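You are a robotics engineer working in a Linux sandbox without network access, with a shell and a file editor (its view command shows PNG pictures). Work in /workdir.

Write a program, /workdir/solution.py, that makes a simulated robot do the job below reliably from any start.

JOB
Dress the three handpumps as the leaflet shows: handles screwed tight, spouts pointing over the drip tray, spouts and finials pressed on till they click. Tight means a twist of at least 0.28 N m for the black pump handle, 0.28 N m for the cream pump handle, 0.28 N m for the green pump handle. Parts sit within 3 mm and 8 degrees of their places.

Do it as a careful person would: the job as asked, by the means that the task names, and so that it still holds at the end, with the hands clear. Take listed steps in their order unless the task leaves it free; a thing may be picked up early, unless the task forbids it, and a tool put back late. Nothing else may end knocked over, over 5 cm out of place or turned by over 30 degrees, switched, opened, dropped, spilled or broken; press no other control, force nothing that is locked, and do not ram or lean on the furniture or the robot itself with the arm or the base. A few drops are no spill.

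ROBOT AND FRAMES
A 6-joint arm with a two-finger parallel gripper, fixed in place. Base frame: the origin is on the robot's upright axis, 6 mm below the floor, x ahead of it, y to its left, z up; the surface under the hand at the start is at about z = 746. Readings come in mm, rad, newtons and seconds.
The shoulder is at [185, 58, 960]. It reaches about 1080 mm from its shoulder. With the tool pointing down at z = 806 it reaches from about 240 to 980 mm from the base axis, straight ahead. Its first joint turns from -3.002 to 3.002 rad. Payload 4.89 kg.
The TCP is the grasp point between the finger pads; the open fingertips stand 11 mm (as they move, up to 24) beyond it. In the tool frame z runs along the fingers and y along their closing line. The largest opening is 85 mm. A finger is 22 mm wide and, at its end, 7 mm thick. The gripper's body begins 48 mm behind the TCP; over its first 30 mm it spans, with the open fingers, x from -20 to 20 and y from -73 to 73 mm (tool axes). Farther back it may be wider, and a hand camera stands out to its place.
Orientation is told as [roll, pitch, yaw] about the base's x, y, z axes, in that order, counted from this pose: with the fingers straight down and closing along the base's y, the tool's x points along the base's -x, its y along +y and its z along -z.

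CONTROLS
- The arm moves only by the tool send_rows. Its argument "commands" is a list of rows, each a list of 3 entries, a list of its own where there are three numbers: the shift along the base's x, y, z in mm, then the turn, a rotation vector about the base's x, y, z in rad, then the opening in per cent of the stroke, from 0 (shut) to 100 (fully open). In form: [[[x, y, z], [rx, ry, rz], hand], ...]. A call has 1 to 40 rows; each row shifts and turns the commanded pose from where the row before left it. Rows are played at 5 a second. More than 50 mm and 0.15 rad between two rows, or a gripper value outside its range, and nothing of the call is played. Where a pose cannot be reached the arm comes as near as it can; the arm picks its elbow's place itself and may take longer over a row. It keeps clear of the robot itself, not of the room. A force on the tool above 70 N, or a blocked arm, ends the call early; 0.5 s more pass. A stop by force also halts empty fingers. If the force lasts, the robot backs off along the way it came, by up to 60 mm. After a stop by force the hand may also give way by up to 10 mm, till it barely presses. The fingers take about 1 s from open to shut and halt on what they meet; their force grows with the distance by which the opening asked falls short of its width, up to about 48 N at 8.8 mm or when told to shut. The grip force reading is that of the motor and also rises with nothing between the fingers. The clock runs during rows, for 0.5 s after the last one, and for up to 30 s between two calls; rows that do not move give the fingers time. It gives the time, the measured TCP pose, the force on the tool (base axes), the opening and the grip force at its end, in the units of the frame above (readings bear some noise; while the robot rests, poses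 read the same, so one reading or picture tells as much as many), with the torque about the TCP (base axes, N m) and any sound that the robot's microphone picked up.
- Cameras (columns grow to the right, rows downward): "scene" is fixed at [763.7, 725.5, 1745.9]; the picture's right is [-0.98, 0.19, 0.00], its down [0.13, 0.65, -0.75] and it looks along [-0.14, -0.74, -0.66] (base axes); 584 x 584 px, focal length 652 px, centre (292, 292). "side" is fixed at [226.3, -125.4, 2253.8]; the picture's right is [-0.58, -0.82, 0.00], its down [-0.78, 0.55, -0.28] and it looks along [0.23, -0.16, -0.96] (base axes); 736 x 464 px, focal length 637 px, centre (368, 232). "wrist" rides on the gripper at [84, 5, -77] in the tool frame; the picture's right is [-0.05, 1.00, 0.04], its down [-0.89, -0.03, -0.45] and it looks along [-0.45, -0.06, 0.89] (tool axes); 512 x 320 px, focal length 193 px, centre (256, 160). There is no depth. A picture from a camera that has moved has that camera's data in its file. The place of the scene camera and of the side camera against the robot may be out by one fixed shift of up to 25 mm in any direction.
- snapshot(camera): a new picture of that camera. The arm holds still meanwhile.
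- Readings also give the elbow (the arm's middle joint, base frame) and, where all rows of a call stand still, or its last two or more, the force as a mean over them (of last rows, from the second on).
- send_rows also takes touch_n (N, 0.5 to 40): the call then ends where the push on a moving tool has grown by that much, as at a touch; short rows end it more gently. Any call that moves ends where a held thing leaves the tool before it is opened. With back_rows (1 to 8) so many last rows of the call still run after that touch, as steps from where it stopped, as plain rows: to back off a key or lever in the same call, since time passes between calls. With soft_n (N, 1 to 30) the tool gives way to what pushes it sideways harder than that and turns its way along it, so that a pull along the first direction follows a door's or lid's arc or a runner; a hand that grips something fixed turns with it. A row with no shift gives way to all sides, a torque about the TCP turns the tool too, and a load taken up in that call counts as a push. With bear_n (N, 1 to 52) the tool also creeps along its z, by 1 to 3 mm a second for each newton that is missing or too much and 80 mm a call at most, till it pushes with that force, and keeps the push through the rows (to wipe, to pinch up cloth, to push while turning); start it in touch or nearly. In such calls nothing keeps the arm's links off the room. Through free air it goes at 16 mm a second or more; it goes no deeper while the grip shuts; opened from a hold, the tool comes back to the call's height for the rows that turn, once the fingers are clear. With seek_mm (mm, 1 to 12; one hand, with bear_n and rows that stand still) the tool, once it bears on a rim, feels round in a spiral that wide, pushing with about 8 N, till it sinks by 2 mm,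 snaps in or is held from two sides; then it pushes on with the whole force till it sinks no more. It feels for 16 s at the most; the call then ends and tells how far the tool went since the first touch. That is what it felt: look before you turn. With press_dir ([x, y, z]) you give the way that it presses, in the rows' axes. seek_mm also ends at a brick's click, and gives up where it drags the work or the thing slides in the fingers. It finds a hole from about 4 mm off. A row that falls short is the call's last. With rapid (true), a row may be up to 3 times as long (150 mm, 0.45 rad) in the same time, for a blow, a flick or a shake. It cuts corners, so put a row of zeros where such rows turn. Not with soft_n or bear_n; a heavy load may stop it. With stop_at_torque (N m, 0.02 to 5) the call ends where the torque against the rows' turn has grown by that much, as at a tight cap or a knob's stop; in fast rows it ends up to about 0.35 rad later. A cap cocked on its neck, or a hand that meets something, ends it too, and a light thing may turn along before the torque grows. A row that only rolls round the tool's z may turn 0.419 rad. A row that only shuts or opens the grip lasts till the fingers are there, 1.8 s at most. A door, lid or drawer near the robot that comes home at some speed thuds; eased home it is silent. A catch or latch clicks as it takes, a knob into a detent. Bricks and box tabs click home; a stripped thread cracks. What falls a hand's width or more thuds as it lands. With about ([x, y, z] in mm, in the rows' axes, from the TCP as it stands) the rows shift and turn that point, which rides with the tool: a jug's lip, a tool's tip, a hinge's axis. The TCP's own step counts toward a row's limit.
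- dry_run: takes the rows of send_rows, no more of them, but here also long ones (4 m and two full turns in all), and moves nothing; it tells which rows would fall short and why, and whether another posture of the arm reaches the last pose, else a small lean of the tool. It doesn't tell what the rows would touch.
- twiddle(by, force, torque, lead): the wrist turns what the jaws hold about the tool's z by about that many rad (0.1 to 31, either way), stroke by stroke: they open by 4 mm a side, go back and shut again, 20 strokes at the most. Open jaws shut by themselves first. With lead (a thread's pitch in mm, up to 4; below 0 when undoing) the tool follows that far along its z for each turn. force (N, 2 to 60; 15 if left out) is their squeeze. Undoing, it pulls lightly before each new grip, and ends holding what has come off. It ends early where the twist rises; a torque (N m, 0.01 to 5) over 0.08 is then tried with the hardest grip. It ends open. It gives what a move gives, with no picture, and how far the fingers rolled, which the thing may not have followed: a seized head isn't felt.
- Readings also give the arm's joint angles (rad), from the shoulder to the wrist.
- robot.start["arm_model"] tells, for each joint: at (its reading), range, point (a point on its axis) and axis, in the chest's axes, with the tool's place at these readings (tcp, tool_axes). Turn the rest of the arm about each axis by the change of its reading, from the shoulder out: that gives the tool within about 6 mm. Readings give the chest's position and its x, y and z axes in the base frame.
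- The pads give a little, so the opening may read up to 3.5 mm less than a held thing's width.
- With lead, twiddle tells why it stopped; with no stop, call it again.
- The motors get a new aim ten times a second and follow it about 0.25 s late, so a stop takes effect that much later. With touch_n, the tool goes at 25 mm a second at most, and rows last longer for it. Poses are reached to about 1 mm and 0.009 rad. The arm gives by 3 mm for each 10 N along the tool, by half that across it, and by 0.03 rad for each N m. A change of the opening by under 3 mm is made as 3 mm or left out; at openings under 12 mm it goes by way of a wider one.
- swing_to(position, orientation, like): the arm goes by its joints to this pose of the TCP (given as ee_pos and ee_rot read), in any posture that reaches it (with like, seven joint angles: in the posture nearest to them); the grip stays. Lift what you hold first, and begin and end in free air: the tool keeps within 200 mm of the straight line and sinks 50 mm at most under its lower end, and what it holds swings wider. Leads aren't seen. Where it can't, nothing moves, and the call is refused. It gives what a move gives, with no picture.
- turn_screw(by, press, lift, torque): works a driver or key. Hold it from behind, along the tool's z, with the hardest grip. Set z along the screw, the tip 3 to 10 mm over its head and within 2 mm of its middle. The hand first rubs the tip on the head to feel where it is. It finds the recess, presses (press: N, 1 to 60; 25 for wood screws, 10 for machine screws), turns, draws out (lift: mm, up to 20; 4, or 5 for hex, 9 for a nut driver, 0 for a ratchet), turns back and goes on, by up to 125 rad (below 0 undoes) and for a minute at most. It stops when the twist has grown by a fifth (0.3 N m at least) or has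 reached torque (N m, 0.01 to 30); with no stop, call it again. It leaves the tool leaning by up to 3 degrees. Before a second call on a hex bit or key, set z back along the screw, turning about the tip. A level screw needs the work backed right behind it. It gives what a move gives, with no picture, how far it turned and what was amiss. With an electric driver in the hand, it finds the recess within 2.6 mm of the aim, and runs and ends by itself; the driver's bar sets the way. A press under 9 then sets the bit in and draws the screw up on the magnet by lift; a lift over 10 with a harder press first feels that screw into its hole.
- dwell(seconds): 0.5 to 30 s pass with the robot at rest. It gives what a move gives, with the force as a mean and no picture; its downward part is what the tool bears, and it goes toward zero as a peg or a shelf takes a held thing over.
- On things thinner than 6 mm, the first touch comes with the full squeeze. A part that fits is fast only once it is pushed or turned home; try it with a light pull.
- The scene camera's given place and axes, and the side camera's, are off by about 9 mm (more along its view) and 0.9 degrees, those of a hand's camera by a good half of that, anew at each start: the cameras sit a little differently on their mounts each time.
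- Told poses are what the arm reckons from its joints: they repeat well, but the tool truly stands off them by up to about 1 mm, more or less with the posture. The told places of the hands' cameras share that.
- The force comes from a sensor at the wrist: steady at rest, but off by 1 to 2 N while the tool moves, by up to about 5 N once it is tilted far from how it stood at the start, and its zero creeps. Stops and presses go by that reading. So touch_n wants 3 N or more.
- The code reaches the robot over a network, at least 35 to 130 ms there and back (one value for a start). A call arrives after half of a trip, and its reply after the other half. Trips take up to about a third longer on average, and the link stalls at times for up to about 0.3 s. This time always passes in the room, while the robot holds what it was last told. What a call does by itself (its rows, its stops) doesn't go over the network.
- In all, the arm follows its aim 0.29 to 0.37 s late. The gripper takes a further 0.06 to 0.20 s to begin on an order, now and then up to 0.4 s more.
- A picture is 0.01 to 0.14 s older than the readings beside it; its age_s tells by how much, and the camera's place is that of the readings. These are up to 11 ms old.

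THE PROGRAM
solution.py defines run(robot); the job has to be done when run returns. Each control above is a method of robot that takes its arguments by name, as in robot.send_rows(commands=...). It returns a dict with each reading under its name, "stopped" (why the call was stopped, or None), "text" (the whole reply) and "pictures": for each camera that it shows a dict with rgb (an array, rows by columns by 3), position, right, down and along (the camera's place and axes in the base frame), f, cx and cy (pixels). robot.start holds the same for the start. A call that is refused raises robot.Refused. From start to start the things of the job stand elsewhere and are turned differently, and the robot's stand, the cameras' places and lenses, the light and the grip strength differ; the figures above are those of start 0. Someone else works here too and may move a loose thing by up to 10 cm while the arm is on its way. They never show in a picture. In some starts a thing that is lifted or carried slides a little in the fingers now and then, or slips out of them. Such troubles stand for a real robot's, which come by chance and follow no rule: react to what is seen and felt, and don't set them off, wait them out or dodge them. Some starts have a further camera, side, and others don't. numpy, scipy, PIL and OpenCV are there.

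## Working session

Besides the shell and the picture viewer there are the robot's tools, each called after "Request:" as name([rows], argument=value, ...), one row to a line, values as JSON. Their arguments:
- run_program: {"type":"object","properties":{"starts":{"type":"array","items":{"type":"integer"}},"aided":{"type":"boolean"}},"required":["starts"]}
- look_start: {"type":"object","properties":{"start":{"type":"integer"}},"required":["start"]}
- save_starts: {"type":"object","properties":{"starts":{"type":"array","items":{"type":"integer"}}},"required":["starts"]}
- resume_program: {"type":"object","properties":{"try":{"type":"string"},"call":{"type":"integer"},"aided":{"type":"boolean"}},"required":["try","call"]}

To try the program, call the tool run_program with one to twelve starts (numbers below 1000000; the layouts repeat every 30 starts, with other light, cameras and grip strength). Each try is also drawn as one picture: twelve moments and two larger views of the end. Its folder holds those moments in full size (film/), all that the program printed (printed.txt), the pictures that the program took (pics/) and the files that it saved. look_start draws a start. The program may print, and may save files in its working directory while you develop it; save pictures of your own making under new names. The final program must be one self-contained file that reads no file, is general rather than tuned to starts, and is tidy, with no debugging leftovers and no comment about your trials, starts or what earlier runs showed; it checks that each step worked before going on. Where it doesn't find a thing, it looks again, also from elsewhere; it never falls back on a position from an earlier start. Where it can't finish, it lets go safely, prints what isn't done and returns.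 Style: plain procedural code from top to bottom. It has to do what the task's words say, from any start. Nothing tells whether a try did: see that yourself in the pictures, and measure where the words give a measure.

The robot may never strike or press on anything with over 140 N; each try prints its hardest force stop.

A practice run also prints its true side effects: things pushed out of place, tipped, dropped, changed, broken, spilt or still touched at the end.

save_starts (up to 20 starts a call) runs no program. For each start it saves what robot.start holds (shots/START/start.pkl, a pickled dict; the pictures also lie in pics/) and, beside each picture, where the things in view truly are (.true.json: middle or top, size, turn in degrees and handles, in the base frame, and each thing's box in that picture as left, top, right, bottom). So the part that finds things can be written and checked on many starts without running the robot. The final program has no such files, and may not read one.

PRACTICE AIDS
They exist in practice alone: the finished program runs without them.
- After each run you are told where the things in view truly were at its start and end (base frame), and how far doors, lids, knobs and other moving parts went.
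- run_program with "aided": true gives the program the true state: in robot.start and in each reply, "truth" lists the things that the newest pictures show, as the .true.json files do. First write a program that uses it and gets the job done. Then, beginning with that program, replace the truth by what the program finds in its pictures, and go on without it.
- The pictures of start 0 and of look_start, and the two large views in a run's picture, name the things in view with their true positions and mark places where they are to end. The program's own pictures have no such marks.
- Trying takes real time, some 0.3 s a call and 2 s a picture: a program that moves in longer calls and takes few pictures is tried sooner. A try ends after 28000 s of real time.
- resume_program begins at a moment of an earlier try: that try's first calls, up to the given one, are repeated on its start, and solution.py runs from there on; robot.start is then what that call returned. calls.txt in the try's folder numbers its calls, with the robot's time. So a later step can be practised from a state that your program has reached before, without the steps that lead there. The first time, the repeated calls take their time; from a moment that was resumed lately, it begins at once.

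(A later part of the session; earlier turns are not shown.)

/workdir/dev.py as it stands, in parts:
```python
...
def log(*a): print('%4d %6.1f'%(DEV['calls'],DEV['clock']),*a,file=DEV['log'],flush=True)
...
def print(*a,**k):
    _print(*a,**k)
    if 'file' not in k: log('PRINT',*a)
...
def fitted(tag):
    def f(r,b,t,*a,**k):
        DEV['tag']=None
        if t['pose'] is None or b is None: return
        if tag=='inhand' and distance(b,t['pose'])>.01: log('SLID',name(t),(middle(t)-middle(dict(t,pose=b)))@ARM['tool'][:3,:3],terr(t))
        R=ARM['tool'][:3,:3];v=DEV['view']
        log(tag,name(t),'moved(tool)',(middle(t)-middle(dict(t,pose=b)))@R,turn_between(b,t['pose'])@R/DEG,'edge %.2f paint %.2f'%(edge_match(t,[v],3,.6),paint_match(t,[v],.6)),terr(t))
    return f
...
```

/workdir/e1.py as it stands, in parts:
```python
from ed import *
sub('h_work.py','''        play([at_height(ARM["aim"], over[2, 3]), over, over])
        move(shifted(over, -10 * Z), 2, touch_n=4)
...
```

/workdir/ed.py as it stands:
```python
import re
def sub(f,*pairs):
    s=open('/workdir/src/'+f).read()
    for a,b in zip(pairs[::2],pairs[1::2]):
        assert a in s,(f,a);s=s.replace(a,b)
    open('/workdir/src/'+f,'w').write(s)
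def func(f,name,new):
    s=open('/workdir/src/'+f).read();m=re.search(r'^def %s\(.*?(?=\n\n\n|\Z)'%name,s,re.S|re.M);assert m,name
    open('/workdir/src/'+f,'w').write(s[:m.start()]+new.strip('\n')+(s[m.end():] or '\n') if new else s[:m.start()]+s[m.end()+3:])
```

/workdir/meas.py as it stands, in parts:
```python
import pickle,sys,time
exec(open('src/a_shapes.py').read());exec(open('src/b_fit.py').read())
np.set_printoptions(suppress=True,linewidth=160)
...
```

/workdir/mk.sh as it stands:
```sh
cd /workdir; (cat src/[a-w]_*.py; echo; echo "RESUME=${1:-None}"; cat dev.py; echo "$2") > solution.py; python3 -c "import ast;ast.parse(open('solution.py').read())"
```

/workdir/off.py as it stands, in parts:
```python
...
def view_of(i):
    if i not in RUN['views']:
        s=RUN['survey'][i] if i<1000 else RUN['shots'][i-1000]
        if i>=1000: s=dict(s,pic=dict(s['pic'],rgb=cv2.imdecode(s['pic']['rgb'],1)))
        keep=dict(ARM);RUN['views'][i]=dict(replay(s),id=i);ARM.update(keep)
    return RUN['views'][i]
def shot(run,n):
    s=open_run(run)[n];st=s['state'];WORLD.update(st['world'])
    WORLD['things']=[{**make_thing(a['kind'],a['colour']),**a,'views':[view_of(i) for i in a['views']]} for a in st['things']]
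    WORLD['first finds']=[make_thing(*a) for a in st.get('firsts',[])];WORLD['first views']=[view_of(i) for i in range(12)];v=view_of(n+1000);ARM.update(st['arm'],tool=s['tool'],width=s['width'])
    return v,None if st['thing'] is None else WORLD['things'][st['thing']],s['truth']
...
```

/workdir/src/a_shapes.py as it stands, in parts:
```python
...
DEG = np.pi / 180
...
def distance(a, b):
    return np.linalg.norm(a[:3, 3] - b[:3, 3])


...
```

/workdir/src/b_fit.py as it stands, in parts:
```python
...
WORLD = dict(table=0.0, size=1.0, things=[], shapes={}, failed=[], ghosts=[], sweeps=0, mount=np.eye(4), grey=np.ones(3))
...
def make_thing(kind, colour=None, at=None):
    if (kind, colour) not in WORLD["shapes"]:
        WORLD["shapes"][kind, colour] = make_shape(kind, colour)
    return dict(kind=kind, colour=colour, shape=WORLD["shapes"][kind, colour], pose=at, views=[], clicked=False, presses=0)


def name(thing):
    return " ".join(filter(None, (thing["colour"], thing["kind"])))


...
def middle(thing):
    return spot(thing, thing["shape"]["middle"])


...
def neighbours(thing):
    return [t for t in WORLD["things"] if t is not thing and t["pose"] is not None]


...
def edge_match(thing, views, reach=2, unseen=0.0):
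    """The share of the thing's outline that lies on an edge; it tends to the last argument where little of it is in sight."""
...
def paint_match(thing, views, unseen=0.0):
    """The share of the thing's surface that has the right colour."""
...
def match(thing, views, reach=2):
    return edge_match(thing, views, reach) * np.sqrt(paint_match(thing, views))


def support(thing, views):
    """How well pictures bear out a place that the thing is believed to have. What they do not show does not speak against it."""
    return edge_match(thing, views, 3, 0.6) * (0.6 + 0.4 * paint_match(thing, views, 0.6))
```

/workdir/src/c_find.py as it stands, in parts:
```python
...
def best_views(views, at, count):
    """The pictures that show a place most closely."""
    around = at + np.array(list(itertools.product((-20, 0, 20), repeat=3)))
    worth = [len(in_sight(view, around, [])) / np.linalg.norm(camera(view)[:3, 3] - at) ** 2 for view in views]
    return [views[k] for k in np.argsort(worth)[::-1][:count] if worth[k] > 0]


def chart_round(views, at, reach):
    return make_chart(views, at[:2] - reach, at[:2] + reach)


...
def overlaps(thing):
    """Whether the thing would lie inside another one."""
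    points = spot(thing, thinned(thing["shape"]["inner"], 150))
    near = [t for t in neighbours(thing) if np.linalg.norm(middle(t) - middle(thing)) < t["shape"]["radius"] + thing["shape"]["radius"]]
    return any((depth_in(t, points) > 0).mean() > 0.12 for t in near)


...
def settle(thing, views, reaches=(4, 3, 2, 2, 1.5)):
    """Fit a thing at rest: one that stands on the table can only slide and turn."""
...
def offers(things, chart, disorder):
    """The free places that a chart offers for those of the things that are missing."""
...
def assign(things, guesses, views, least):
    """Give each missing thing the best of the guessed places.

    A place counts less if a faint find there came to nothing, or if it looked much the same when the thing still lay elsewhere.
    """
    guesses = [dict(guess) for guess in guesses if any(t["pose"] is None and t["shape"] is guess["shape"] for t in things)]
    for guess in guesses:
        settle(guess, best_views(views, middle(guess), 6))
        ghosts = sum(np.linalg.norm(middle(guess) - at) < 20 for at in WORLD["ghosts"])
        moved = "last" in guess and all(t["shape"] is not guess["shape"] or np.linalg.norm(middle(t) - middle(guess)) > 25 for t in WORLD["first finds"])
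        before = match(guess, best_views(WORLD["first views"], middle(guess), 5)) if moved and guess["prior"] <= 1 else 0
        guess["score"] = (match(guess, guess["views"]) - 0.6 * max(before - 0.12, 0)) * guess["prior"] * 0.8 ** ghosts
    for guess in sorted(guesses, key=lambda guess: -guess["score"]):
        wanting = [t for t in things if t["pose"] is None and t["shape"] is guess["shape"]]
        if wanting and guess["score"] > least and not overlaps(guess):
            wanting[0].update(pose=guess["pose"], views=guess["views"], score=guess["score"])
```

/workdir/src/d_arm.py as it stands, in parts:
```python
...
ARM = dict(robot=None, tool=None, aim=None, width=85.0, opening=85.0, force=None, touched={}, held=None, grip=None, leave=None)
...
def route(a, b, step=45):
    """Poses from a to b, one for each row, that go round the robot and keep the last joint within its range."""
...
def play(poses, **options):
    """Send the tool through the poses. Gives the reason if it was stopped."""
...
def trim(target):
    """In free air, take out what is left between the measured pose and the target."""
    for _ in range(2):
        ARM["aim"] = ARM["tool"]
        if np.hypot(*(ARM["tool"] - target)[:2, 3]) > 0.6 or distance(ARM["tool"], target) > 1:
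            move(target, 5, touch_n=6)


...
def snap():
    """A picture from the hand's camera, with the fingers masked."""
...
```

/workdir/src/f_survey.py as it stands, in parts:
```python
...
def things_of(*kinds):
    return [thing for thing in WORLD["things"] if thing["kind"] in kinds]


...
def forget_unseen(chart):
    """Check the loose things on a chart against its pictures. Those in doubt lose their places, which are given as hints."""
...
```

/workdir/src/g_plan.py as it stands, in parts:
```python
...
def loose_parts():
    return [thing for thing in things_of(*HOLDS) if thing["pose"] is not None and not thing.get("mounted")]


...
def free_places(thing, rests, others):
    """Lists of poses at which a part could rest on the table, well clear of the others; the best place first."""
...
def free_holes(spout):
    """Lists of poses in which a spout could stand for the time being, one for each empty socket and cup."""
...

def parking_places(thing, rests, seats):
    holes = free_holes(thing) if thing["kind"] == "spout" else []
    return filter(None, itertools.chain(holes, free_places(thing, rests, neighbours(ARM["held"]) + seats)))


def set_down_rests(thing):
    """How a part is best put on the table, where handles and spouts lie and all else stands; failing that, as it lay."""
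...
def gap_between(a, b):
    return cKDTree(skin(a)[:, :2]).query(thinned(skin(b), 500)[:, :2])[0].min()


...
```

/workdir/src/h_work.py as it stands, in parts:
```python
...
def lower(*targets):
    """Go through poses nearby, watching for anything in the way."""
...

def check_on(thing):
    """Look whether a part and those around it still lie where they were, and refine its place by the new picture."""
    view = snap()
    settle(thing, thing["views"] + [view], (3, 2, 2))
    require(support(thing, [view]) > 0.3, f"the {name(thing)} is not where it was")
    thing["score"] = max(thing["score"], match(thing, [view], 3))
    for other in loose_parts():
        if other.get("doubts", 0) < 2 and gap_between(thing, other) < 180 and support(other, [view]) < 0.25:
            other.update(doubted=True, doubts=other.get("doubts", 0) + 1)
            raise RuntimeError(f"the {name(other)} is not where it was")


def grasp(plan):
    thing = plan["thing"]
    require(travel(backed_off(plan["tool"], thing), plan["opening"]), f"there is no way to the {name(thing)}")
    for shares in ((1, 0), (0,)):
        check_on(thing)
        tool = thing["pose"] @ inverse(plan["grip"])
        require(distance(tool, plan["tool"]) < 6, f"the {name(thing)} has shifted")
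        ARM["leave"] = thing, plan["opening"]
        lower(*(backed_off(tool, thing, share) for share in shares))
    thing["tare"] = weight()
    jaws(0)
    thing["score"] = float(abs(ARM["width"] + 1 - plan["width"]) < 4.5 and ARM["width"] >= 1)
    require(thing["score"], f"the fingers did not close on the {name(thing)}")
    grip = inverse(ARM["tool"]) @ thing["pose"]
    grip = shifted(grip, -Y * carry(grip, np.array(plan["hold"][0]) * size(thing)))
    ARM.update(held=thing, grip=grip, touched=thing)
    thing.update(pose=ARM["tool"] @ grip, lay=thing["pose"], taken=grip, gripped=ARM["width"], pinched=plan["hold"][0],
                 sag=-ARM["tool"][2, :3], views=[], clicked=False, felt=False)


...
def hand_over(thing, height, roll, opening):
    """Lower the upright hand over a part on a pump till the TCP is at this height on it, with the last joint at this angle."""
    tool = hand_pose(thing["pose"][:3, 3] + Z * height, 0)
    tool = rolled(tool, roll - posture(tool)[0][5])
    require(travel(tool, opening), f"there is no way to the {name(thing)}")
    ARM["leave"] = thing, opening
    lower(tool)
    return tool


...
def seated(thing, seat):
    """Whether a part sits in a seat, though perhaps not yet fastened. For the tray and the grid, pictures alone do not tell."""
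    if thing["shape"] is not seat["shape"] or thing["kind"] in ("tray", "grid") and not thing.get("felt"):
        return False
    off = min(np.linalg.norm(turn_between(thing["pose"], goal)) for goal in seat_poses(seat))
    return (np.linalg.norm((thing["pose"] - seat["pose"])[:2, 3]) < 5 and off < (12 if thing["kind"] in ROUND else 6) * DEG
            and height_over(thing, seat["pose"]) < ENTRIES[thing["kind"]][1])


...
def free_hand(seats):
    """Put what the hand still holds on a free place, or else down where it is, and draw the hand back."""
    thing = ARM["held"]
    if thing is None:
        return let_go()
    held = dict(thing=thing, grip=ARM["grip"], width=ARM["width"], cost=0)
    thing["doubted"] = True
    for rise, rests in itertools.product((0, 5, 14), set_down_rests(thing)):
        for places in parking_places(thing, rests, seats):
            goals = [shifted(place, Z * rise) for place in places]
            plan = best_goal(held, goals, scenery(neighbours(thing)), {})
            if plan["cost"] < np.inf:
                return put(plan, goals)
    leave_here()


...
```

View /workdir/v/a.png

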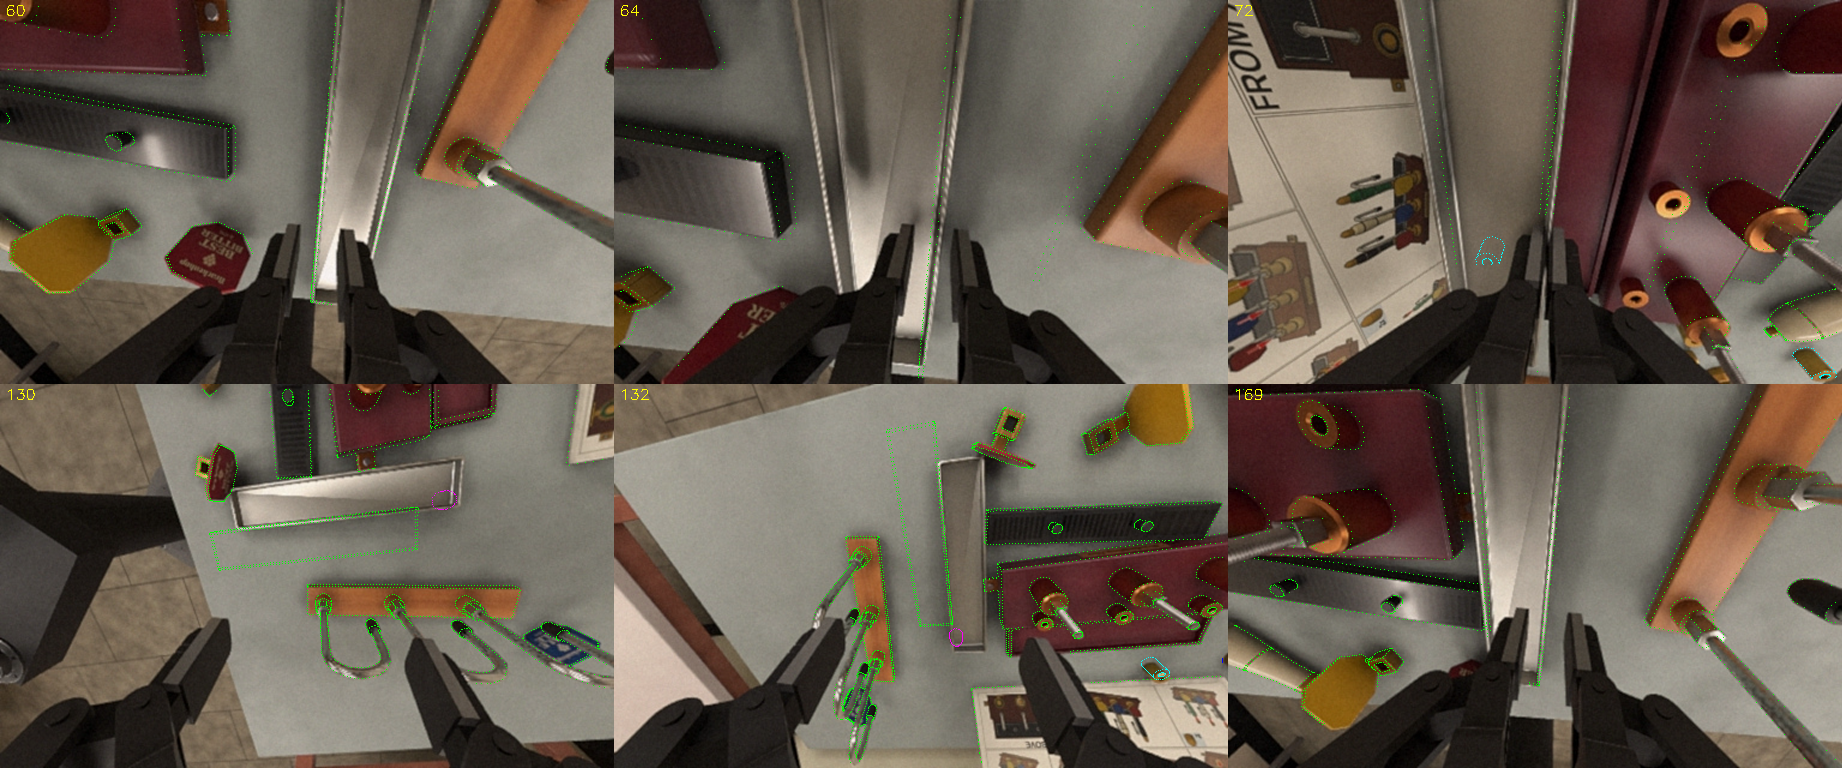

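```bash
cd /workdir; cat > t30.py <<'EOF'
import re,glob,numpy as np,collections
np.set_printoptions(precision=2,suppress=True,linewidth=200)
S=collections.defaultdict(list);bad=[]
for f in sorted(glob.glob('runs/0[23][0-9]_*/log.txt')):
    if int(f[5:8])<29: continue
    prev=None
    for l in open(f):
        if 'PLAN' in l: prev=None
        m=re.match(r' *(\d+) +\S+ (check|stayed|inhand) (.*?) moved.* edge (\S+) paint (\S+) (?:TRUE-est\(tool\) \[(.*?)\])?',l)
        if not m: continue
        k=m[3].split()[-1];s=float(m[4])*(.6+.4*float(m[5]));e=np.linalg.norm([float(x) for x in m[6].split()]) if m[6] else None
        tag=m[2]+('2' if prev and m[2]=='check' else '')
        if e is not None and e<(8 if k not in('spout','clip') else 99): S[tag,k].append((s,s/prev if prev else 1))
        elif s>.2 and s<.55 and k not in('spout','finial') and 'green' not in m[3]: bad.append((f[5:16],m[1],tag,m[3],round(s,2),e))
        if m[2]=='check': prev=s
for k in sorted(S):
    a=np.array(S[k]);print(k,len(a),np.sort(a[:,0])[:6],'med %.2f'%np.median(a[:,0]),np.sort(a[:,1])[:4] if k[0]=='check2' else '')
for b in bad: print(b)
EOF
python3 t30.py
```

```text
('check', 'clip') 127 [0.58 0.61 0.61 0.62 0.62 0.62] med 0.72 
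('check', 'collar') 135 [0.57 0.62 0.64 0.64 0.64 0.65] med 0.74 
('check', 'ferrule') 132 [0.4  0.6  0.6  0.62 0.65 0.65] med 0.72 
('check', 'finial') 96 [0.5  0.55 0.56 0.6  0.62 0.64] med 0.75 
('check', 'grid') 44 [0.51 0.53 0.55 0.56 0.58 0.59] med 0.70 
('check', 'handle') 112 [0.43 0.53 0.59 0.59 0.6  0.6 ] med 0.71 
('check', 'spout') 43 [0.55 0.57 0.62 0.63 0.63 0.64] med 0.68 
('check', 'tray') 51 [0.53 0.62 0.62 0.64 0.64 0.64] med 0.72 
('check2', 'clip') 127 [0.55 0.56 0.57 0.57 0.58 0.58] med 0.68 [0.78 0.8  0.83 0.83]
('check2', 'collar') 132 [0.5  0.5  0.5  0.5  0.53 0.53] med 0.69 [0.68 0.72 0.73 0.74]
('check2', 'ferrule') 131 [0.59 0.61 0.64 0.66 0.66 0.67] med 0.75 [0.87 0.9  0.91 0.92]
('check2', 'finial') 93 [0.45 0.62 0.63 0.65 0.66 0.66] med 0.74 [0.9  0.91 0.92 0.92]
('check2', 'grid') 43 [0.52 0.53 0.53 0.59 0.61 0.64] med 0.72 [0.84 0.9  0.91 0.92]
('check2', 'handle') 111 [0.49 0.51 0.57 0.6  0.63 0.64] med 0.72 [0.66 0.74 0.86 0.89]
('check2', 'spout') 43 [0.53 0.53 0.54 0.56 0.56 0.56] med 0.66 [0.76 0.77 0.81 0.81]
('check2', 'tray') 46 [0.42 0.44 0.51 0.52 0.53 0.58] med 0.70 [0.65 0.76 0.77 0.81]
('inhand', 'clip') 259 [0.46 0.48 0.49 0.5  0.51 0.51] med 0.64 
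('inhand', 'collar') 250 [0.43 0.45 0.48 0.5  0.51 0.53] med 0.64 
('inhand', 'ferrule') 248 [0.46 0.52 0.52 0.55 0.6  0.61] med 0.71 
('inhand', 'finial') 167 [0.47 0.5  0.52 0.52 0.53 0.56] med 0.68 
('inhand', 'grid') 84 [0.24 0.26 0.27 0.29 0.34 0.39] med 0.66 
('inhand', 'handle') 188 [0.27 0.34 0.5  0.51 0.52 0.52] med 0.67 
('inhand', 'spout') 87 [0.43 0.43 0.43 0.44 0.44 0.45] med 0.55 
('inhand', 'tray') 98 [0.57 0.58 0.59 0.6  0.6  0.61] med 0.70 
('stayed', 'clip') 126 [0.38 0.41 0.41 0.42 0.43 0.44] med 0.57 
('stayed', 'collar') 129 [0.42 0.43 0.43 0.44 0.46 0.46] med 0.62 
('stayed', 'ferrule') 126 [0.48 0.53 0.53 0.53 0.54 0.54] med 0.62 
('stayed', 'finial') 89 [0.56 0.56 0.59 0.61 0.62 0.63] med 0.74 
('stayed', 'grid') 42 [0.3  0.32 0.35 0.35 0.35 0.38] med 0.53 
('stayed', 'handle') 106 [0.23 0.25 0.4  0.51 0.51 0.52] med 0.69 
('stayed', 'spout') 42 [0.48 0.49 0.51 0.51 0.52 0.52] med 0.61 
('stayed', 'tray') 44 [0.57 0.57 0.6  0.61 0.62 0.64] med 0.74 
('037_start58', '128', 'check', 'grid', 0.52, None)
('037_start58', '132', 'check2', 'grid', 0.49, None)
('038_start68', '64', 'check2', 'tray', 0.37, None)
('038_start68', '72', 'inhand', 'tray', 0.32, None)
('038_start68', '74', 'inhand', 'tray', 0.37, None)
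('038_start68', '93', 'inhand', 'tray', 0.47, None)
('038_start68', '108', 'inhand', 'tray', 0.4, None)
('038_start68', '122', 'inhand', 'tray', 0.43, None)
('038_start68', '127', 'stayed', 'tray', 0.41, None)
('038_start69', '147', 'inhand', 'grid', 0.42, np.float64(9.05317623820502))
```

```bash
cd /workdir; export OMP_NUM_THREADS=1 OPENBLAS_NUM_THREADS=1
cat > t29.py <<'EOF'
from off import *
v,t,T=shot('038_start68',134)
g=things_of('tray')[0];views=[view_of(1000+n) for n in (130,132,134)]
print([q for q in T if 'tray' in q['name']])
g['last']=np.r_[middle(g)[:2],(middle(g)[2]+WORLD['table'])/2]
ch=chart_round(views,g['last'],240);hints=forget_unseen(ch)
print([name(h) for h in hints])
gs=hints[:1]+offers([g],ch,1)
for q in gs:
    a=middle(q);settle(q,best_views(views,middle(q),6));print(a,middle(q),'tilt %.1f'%(np.arccos(min(1,q['pose'][2,2]))/DEG),q['prior'],'edge %.2f paint %.2f'%(edge_match(q,q['views']),paint_match(q,q['views'])),overlaps(q),end=' | ')
    settle(q,q['views'],(6,5,4,3,2,2,1.5));print(middle(q),'tilt %.1f'%(np.arccos(min(1,q['pose'][2,2]))/DEG),'edge %.2f'%edge_match(q,q['views']))
EOF
python3 t29.py
```

```text
[{'name': 'drip tray', 'centre': [426.0, -435.0, 756.0], 'size': [282.0, 55.0, 21.0], 'yaw': 135.0, 'tilt': 6, 'foot_top_z': [732.0, 780.0]}]
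['tray', 'finial']
[ 360.   -445.    742.37] [ 359.64 -443.16  742.37] tilt 0.0 1.25 edge 0.23 paint 0.91 False | [ 357.95 -441.44  742.37] tilt 0.0 edge 0.23
[ 426.   -439.    742.37] [ 426.77 -438.28  742.37] tilt 0.0 1 edge 0.54 paint 0.93 False | [ 427.21 -437.83  742.37] tilt 0.0 edge 0.53
[ 438.   -451.    742.37] [ 433.14 -444.71  742.37] tilt 0.0 1 edge 0.50 paint 0.93 False | [ 432.39 -441.2   742.37] tilt 0.0 edge 0.45
[ 417.   -424.    742.37] [ 419.2  -426.73  742.37] tilt 0.0 1 edge 0.45 paint 0.94 False | [ 428.83 -436.23  742.37] tilt 0.0 edge 0.52
[ 450.   -463.    742.37] [ 445.71 -457.7   742.37] tilt 0.0 1 edge 0.41 paint 0.93 False | [ 434.44 -443.56  742.37] tilt 0.0 edge 0.52
[ 405.   -412.    742.37] [ 404.15 -411.6   742.37] tilt 0.0 1 edge 0.42 paint 0.93 False | [ 405.9  -412.54  742.37] tilt 0.0 edge 0.41
[ 426.   -439.    754.37] [ 427.6  -437.2   753.62] tilt 8.8 0.85 edge 0.55 paint 0.92 False | [ 425.79 -435.59  754.8 ] tilt 6.0 edge 0.58
[ 414.   -427.    754.37] [ 419.88 -429.19  754.39] tilt 8.5 0.85 edge 0.53 paint 0.92 False | [ 425.93 -435.24  753.88] tilt 7.2 edge 0.58
[ 438.   -451.    754.37] [ 433.69 -443.74  751.67] tilt 7.1 0.85 edge 0.49 paint 0.92 False | [ 426.1  -435.89  754.81] tilt 5.8 edge 0.58
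[ 372.   -385.    754.37] [ 367.08 -375.01  758.89] tilt 9.7 0.85 edge 0.31 paint 0.85 False | [ 367.52 -374.7   760.36] tilt 12.1 edge 0.28
[ 402.   -415.    754.37] [ 405.73 -414.63  752.7 ] tilt 9.2 0.85 edge 0.45 paint 0.91 False | [ 414.36 -423.62  755.84] tilt 7.6 edge 0.51
[ 423.   -439.    768.37] [ 426.26 -435.6   755.48] tilt 7.5 0.85 edge 0.58 paint 0.93 False | [ 425.75 -435.62  754.82] tilt 5.9 edge 0.59
[ 411.   -427.    768.37] [ 419.03 -428.38  755.69] tilt 7.4 0.85 edge 0.55 paint 0.94 False | [ 425.96 -435.21  753.87] tilt 7.1 edge 0.57
[ 438.   -451.    768.37] [ 434.42 -443.95  760.2 ] tilt 9.2 0.85 edge 0.51 paint 0.94 False | [ 426.78 -436.4   754.65] tilt 5.9 edge 0.57
[ 450.   -463.    768.37] [ 452.11 -462.01  762.58] tilt 9.3 0.85 edge 0.43 paint 0.94 False | [ 455.07 -464.95  760.29] tilt 8.6 edge 0.43
[ 399.   -415.    768.37] [ 408.26 -417.36  754.89] tilt 7.6 0.85 edge 0.49 paint 0.93 False | [ 419.26 -428.16  756.32] tilt 9.0 edge 0.55
```

```bash
cd /workdir; export OMP_NUM_THREADS=1 OPENBLAS_NUM_THREADS=1
cat > /tmp/e.py <<'EOF'
from ed import *
func('h_work.py','lower','''def lower(thing, *targets):
    """Go through poses down to a part. Anything in the way speaks against the place that the part is believed to have."""
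    poses = [p for leg in zip((ARM["aim"],) + targets, targets) for p in route(*leg, 5)]
    if not play(poses + poses[-1:], touch_n=6):
        trim(targets[-1])
    elif distance(ARM["tool"], targets[-1]) > 2:
        thing["score"] = 0
        raise RuntimeError(f"the hand met something on its way down to the {name(thing)}")
''')
func('h_work.py','check_on','''def check_on(thing):
    """Look whether a part and those around it still lie where they were, and refine its place by the new picture.

    A part that has been doubted twice before is judged less strictly.
    """
    view = snap()
    settle(thing, thing["views"] + [view], (3, 2, 2))
    for part in [thing] + [other for other in loose_parts() if other is not thing and gap_between(thing, other) < 180]:
        strict, lenient = (0.48, 0.3) if part is thing else (0.25, 0)
        if support(part, [view]) < (strict if part["doubts"] < 2 else lenient):
            part.update(doubted=True, doubts=part["doubts"] + 1)
            raise RuntimeError(f"the {name(part)} is not where it was")
        thing["score"] = max(thing["score"], match(thing, [view], 3)) if part is thing else thing["score"]
''')
sub('h_work.py','''        thing["score"] = max(thing["score"], match(thing, [view], 3)) if part is thing else thing["score"]
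''','''        if part is thing:
            thing["score"] = max(thing["score"], match(thing, [view], 3))
''','lower(*(backed_off','lower(thing, *(backed_off','    lower(tool)\n','    lower(thing, tool)\n','not thing.get("felt")','not thing["felt"]')
sub('b_fit.py','views=[], clicked=False, presses=0)','views=[],\n                felt=False, clicked=False, presses=0, doubts=0)')
sub('c_find.py','''        ghosts = sum(np.linalg.norm(middle(guess) - at) < 20 for at in WORLD["ghosts"])
''','''        ghosts = min(sum(np.linalg.norm((middle(guess) - at) * [1, 1, 4]) < 20 for at in WORLD["ghosts"]), 3)
''')
func('g_plan.py','parking_places','''def parking_places(thing, rests, seats):
    """Lists of poses in which a part could be left. Spouts go into holes if they can; a held tray or grid goes back to where it lay."""
    holes = free_holes(thing) if thing["kind"] == "spout" else []
    back = [[thing["lay"]]] if thing is ARM["held"] and thing["kind"] in ("tray", "grid") else []
    return filter(None, itertools.chain(holes, back, free_places(thing, rests, neighbours(ARM["held"]) + seats)))
''')
EOF
PYTHONPATH=. python3 /tmp/e.py; sed -n 10,65p src/h_work.py; grep -n "doubts" src/*.py
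```

```text
def lower(thing, *targets):
    """Go through poses down to a part. Anything in the way speaks against the place that the part is believed to have."""
    poses = [p for leg in zip((ARM["aim"],) + targets, targets) for p in route(*leg, 5)]
    if not play(poses + poses[-1:], touch_n=6):
        trim(targets[-1])
    elif distance(ARM["tool"], targets[-1]) > 2:
        thing["score"] = 0
        raise RuntimeError(f"the hand met something on its way down to the {name(thing)}")


def let_go():
    """If the hand is at a part, open it and draw it back."""
    if ARM["leave"] is not None:
        thing, opening = ARM["leave"]
        ARM.update(held=None, leave=None)
        jaws(opening)
        move(backed_off(ARM["aim"], thing), 10)


def stayed(thing):
    return support(thing, [snap()]) > 0.3


def check_on(thing):
    """Look whether a part and those around it still lie where they were, and refine its place by the new picture.

    A part that has been doubted twice before is judged less strictly.
    """
    view = snap()
    settle(thing, thing["views"] + [view], (3, 2, 2))
    for part in [thing] + [other for other in loose_parts() if other is not thing and gap_between(thing, other) < 180]:
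        strict, lenient = (0.48, 0.3) if part is thing else (0.25, 0)
        if support(part, [view]) < (strict if part["doubts"] < 2 else lenient):
            part.update(doubted=True, doubts=part["doubts"] + 1)
            raise RuntimeError(f"the {name(part)} is not where it was")
        if part is thing:
            thing["score"] = max(thing["score"], match(thing, [view], 3))


def grasp(plan):
    thing = plan["thing"]
    require(travel(backed_off(plan["tool"], thing), plan["opening"]), f"there is no way to the {name(thing)}")
    for shares in ((1, 0), (0,)):
        check_on(thing)
        tool = thing["pose"] @ inverse(plan["grip"])
        require(distance(tool, plan["tool"]) < 6, f"the {name(thing)} has shifted")
        ARM["leave"] = thing, plan["opening"]
        lower(thing, *(backed_off(tool, thing, share) for share in shares))
    thing["tare"] = weight()
    jaws(0)
    thing["score"] = float(abs(ARM["width"] + 1 - plan["width"]) < 4.5 and ARM["width"] >= 1)
    require(thing["score"], f"the fingers did not close on the {name(thing)}")
    grip = inverse(ARM["tool"]) @ thing["pose"]
    grip = shifted(grip, -Y * carry(grip, np.array(plan["hold"][0]) * size(thing)))
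    ARM.update(held=thing, grip=grip, touched=thing)
src/b_fit.py:18:                felt=False, clicked=False, presses=0, doubts=0)
src/h_work.py:43:        if support(part, [view]) < (strict if part["doubts"] < 2 else lenient):
src/h_work.py:44:            part.update(doubted=True, doubts=part["doubts"] + 1)
```

```bash
cd /workdir; export OMP_NUM_THREADS=1 OPENBLAS_NUM_THREADS=1
cat > /tmp/e.py <<'EOF'
from ed import *
func('h_work.py','check_on','''def confirm(thing, view, strict, lenient):
    """Doubt a part's place if the picture does not bear it out. After two such doubts the part is judged leniently."""
    if support(thing, [view]) < (strict if thing["doubts"] < 2 else lenient):
        thing.update(doubted=True, doubts=thing["doubts"] + 1)
        raise RuntimeError(f"the {name(thing)} is not where it was")


def check_on(thing):
    """Look whether a part and those around it still lie where they were, and refine its place by the new picture."""
    view = snap()
    settle(thing, thing["views"] + [view], (3, 2, 2))
    confirm(thing, view, 0.48, 0.3)
    thing["score"] = max(thing["score"], match(thing, [view], 3))
    for other in loose_parts():
        if gap_between(thing, other) < 180:
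            confirm(other, view, 0.25, 0)
''')
EOF
PYTHONPATH=. python3 /tmp/e.py; sh mk.sh "('038_start68',127,2)"
```

```text
(no output)
```

Request:
resume_program(try="038_start68", call=127, aided=true)

```text
start 68: the program ran to its end; ended at 614 s after 123 calls; force stops 0; side effects: none; picture: runs/039_start68/film.png
truly, at the start (base frame, mm): drip tray middle [328.0, -439.0, 742.0], turned 137.0 degrees; drip grid middle [515.0, -286.0, 746.0], turned 41.0 degrees; pillar collar middle [700.0, 4.0, 739.0], turned -174.0 degrees; red pump clip middle [352.0, -286.0, 767.0], turned 19.0 degrees; handle ferrule middle [594.0, 0.0, 745.0], turned 15.0 degrees; pillar collar middle [900.0, -267.0, 739.0], turned 39.0 degrees; blue pump clip middle [461.0, -824.0, 767.0], turned 169.0 degrees; handle ferrule middle [691.0, -143.0, 745.0], turned 25.0 degrees; pillar collar middle [778.0, -174.0, 739.0], turned -138.0 degrees; yellow pump clip middle [441.0, -213.0, 767.0], turned 160.0 degrees; handle ferrule middle [808.0, -371.0, 745.0], turned 138.0 degrees; black pump handle middle [775.0, -121.0, 747.0], turned 54.0 degrees; brass finial middle [913.0, 121.0, 745.0], turned -58.0 degrees; swan neck spout middle [317.0, -540.0, 825.0], turned -141.0 degrees; cream pump handle middle [544.0, -109.0, 747.0], turned 92.0 degrees; brass finial middle [834.0, -319.0, 745.0], turned 54.0 degrees
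truly, at the end (base frame, mm): drip tray middle [684.0, -386.0, 748.0], turned -132.0 degrees; drip grid middle [683.0, -388.0, 755.0], turned 47.0 degrees; pillar collar middle [700.0, 4.0, 739.0], turned -174.0 degrees; red pump clip middle [352.0, -286.0, 767.0], turned 19.0 degrees; handle ferrule middle [594.0, 0.0, 745.0], turned 15.0 degrees; pillar collar middle [900.0, -267.0, 739.0], turned 39.0 degrees; blue pump clip middle [461.0, -824.0, 767.0], turned 169.0 degrees; handle ferrule middle [691.0, -143.0, 745.0], turned 25.0 degrees; pillar collar middle [778.0, -174.0, 739.0], turned -138.0 degrees; yellow pump clip middle [441.0, -213.0, 767.0], turned 160.0 degrees; handle ferrule middle [819.0, -376.0, 745.0], turned 135.0 degrees; black pump handle middle [775.0, -121.0, 747.0], turned 54.0 degrees; brass finial middle [913.0, 121.0, 745.0], turned -58.0 degrees; swan neck spout middle [317.0, -540.0, 825.0], turned -141.0 degrees; cream pump handle middle [544.0, -109.0, 747.0], turned 92.0 degrees; brass finial middle [512.0, -550.0, 745.0], turned -22.0 degrees
Trouble: the hand met something on its way down to the tray.
The three pumps are dressed.
plinth [ 598.  -310.9  732.1] yaw -132.1 s 0.947 real 221
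```

```bash
cd /workdir; sh mk.sh; mkdir -p bak/10; cp src/* bak/10/
```

```text
(no output)
```

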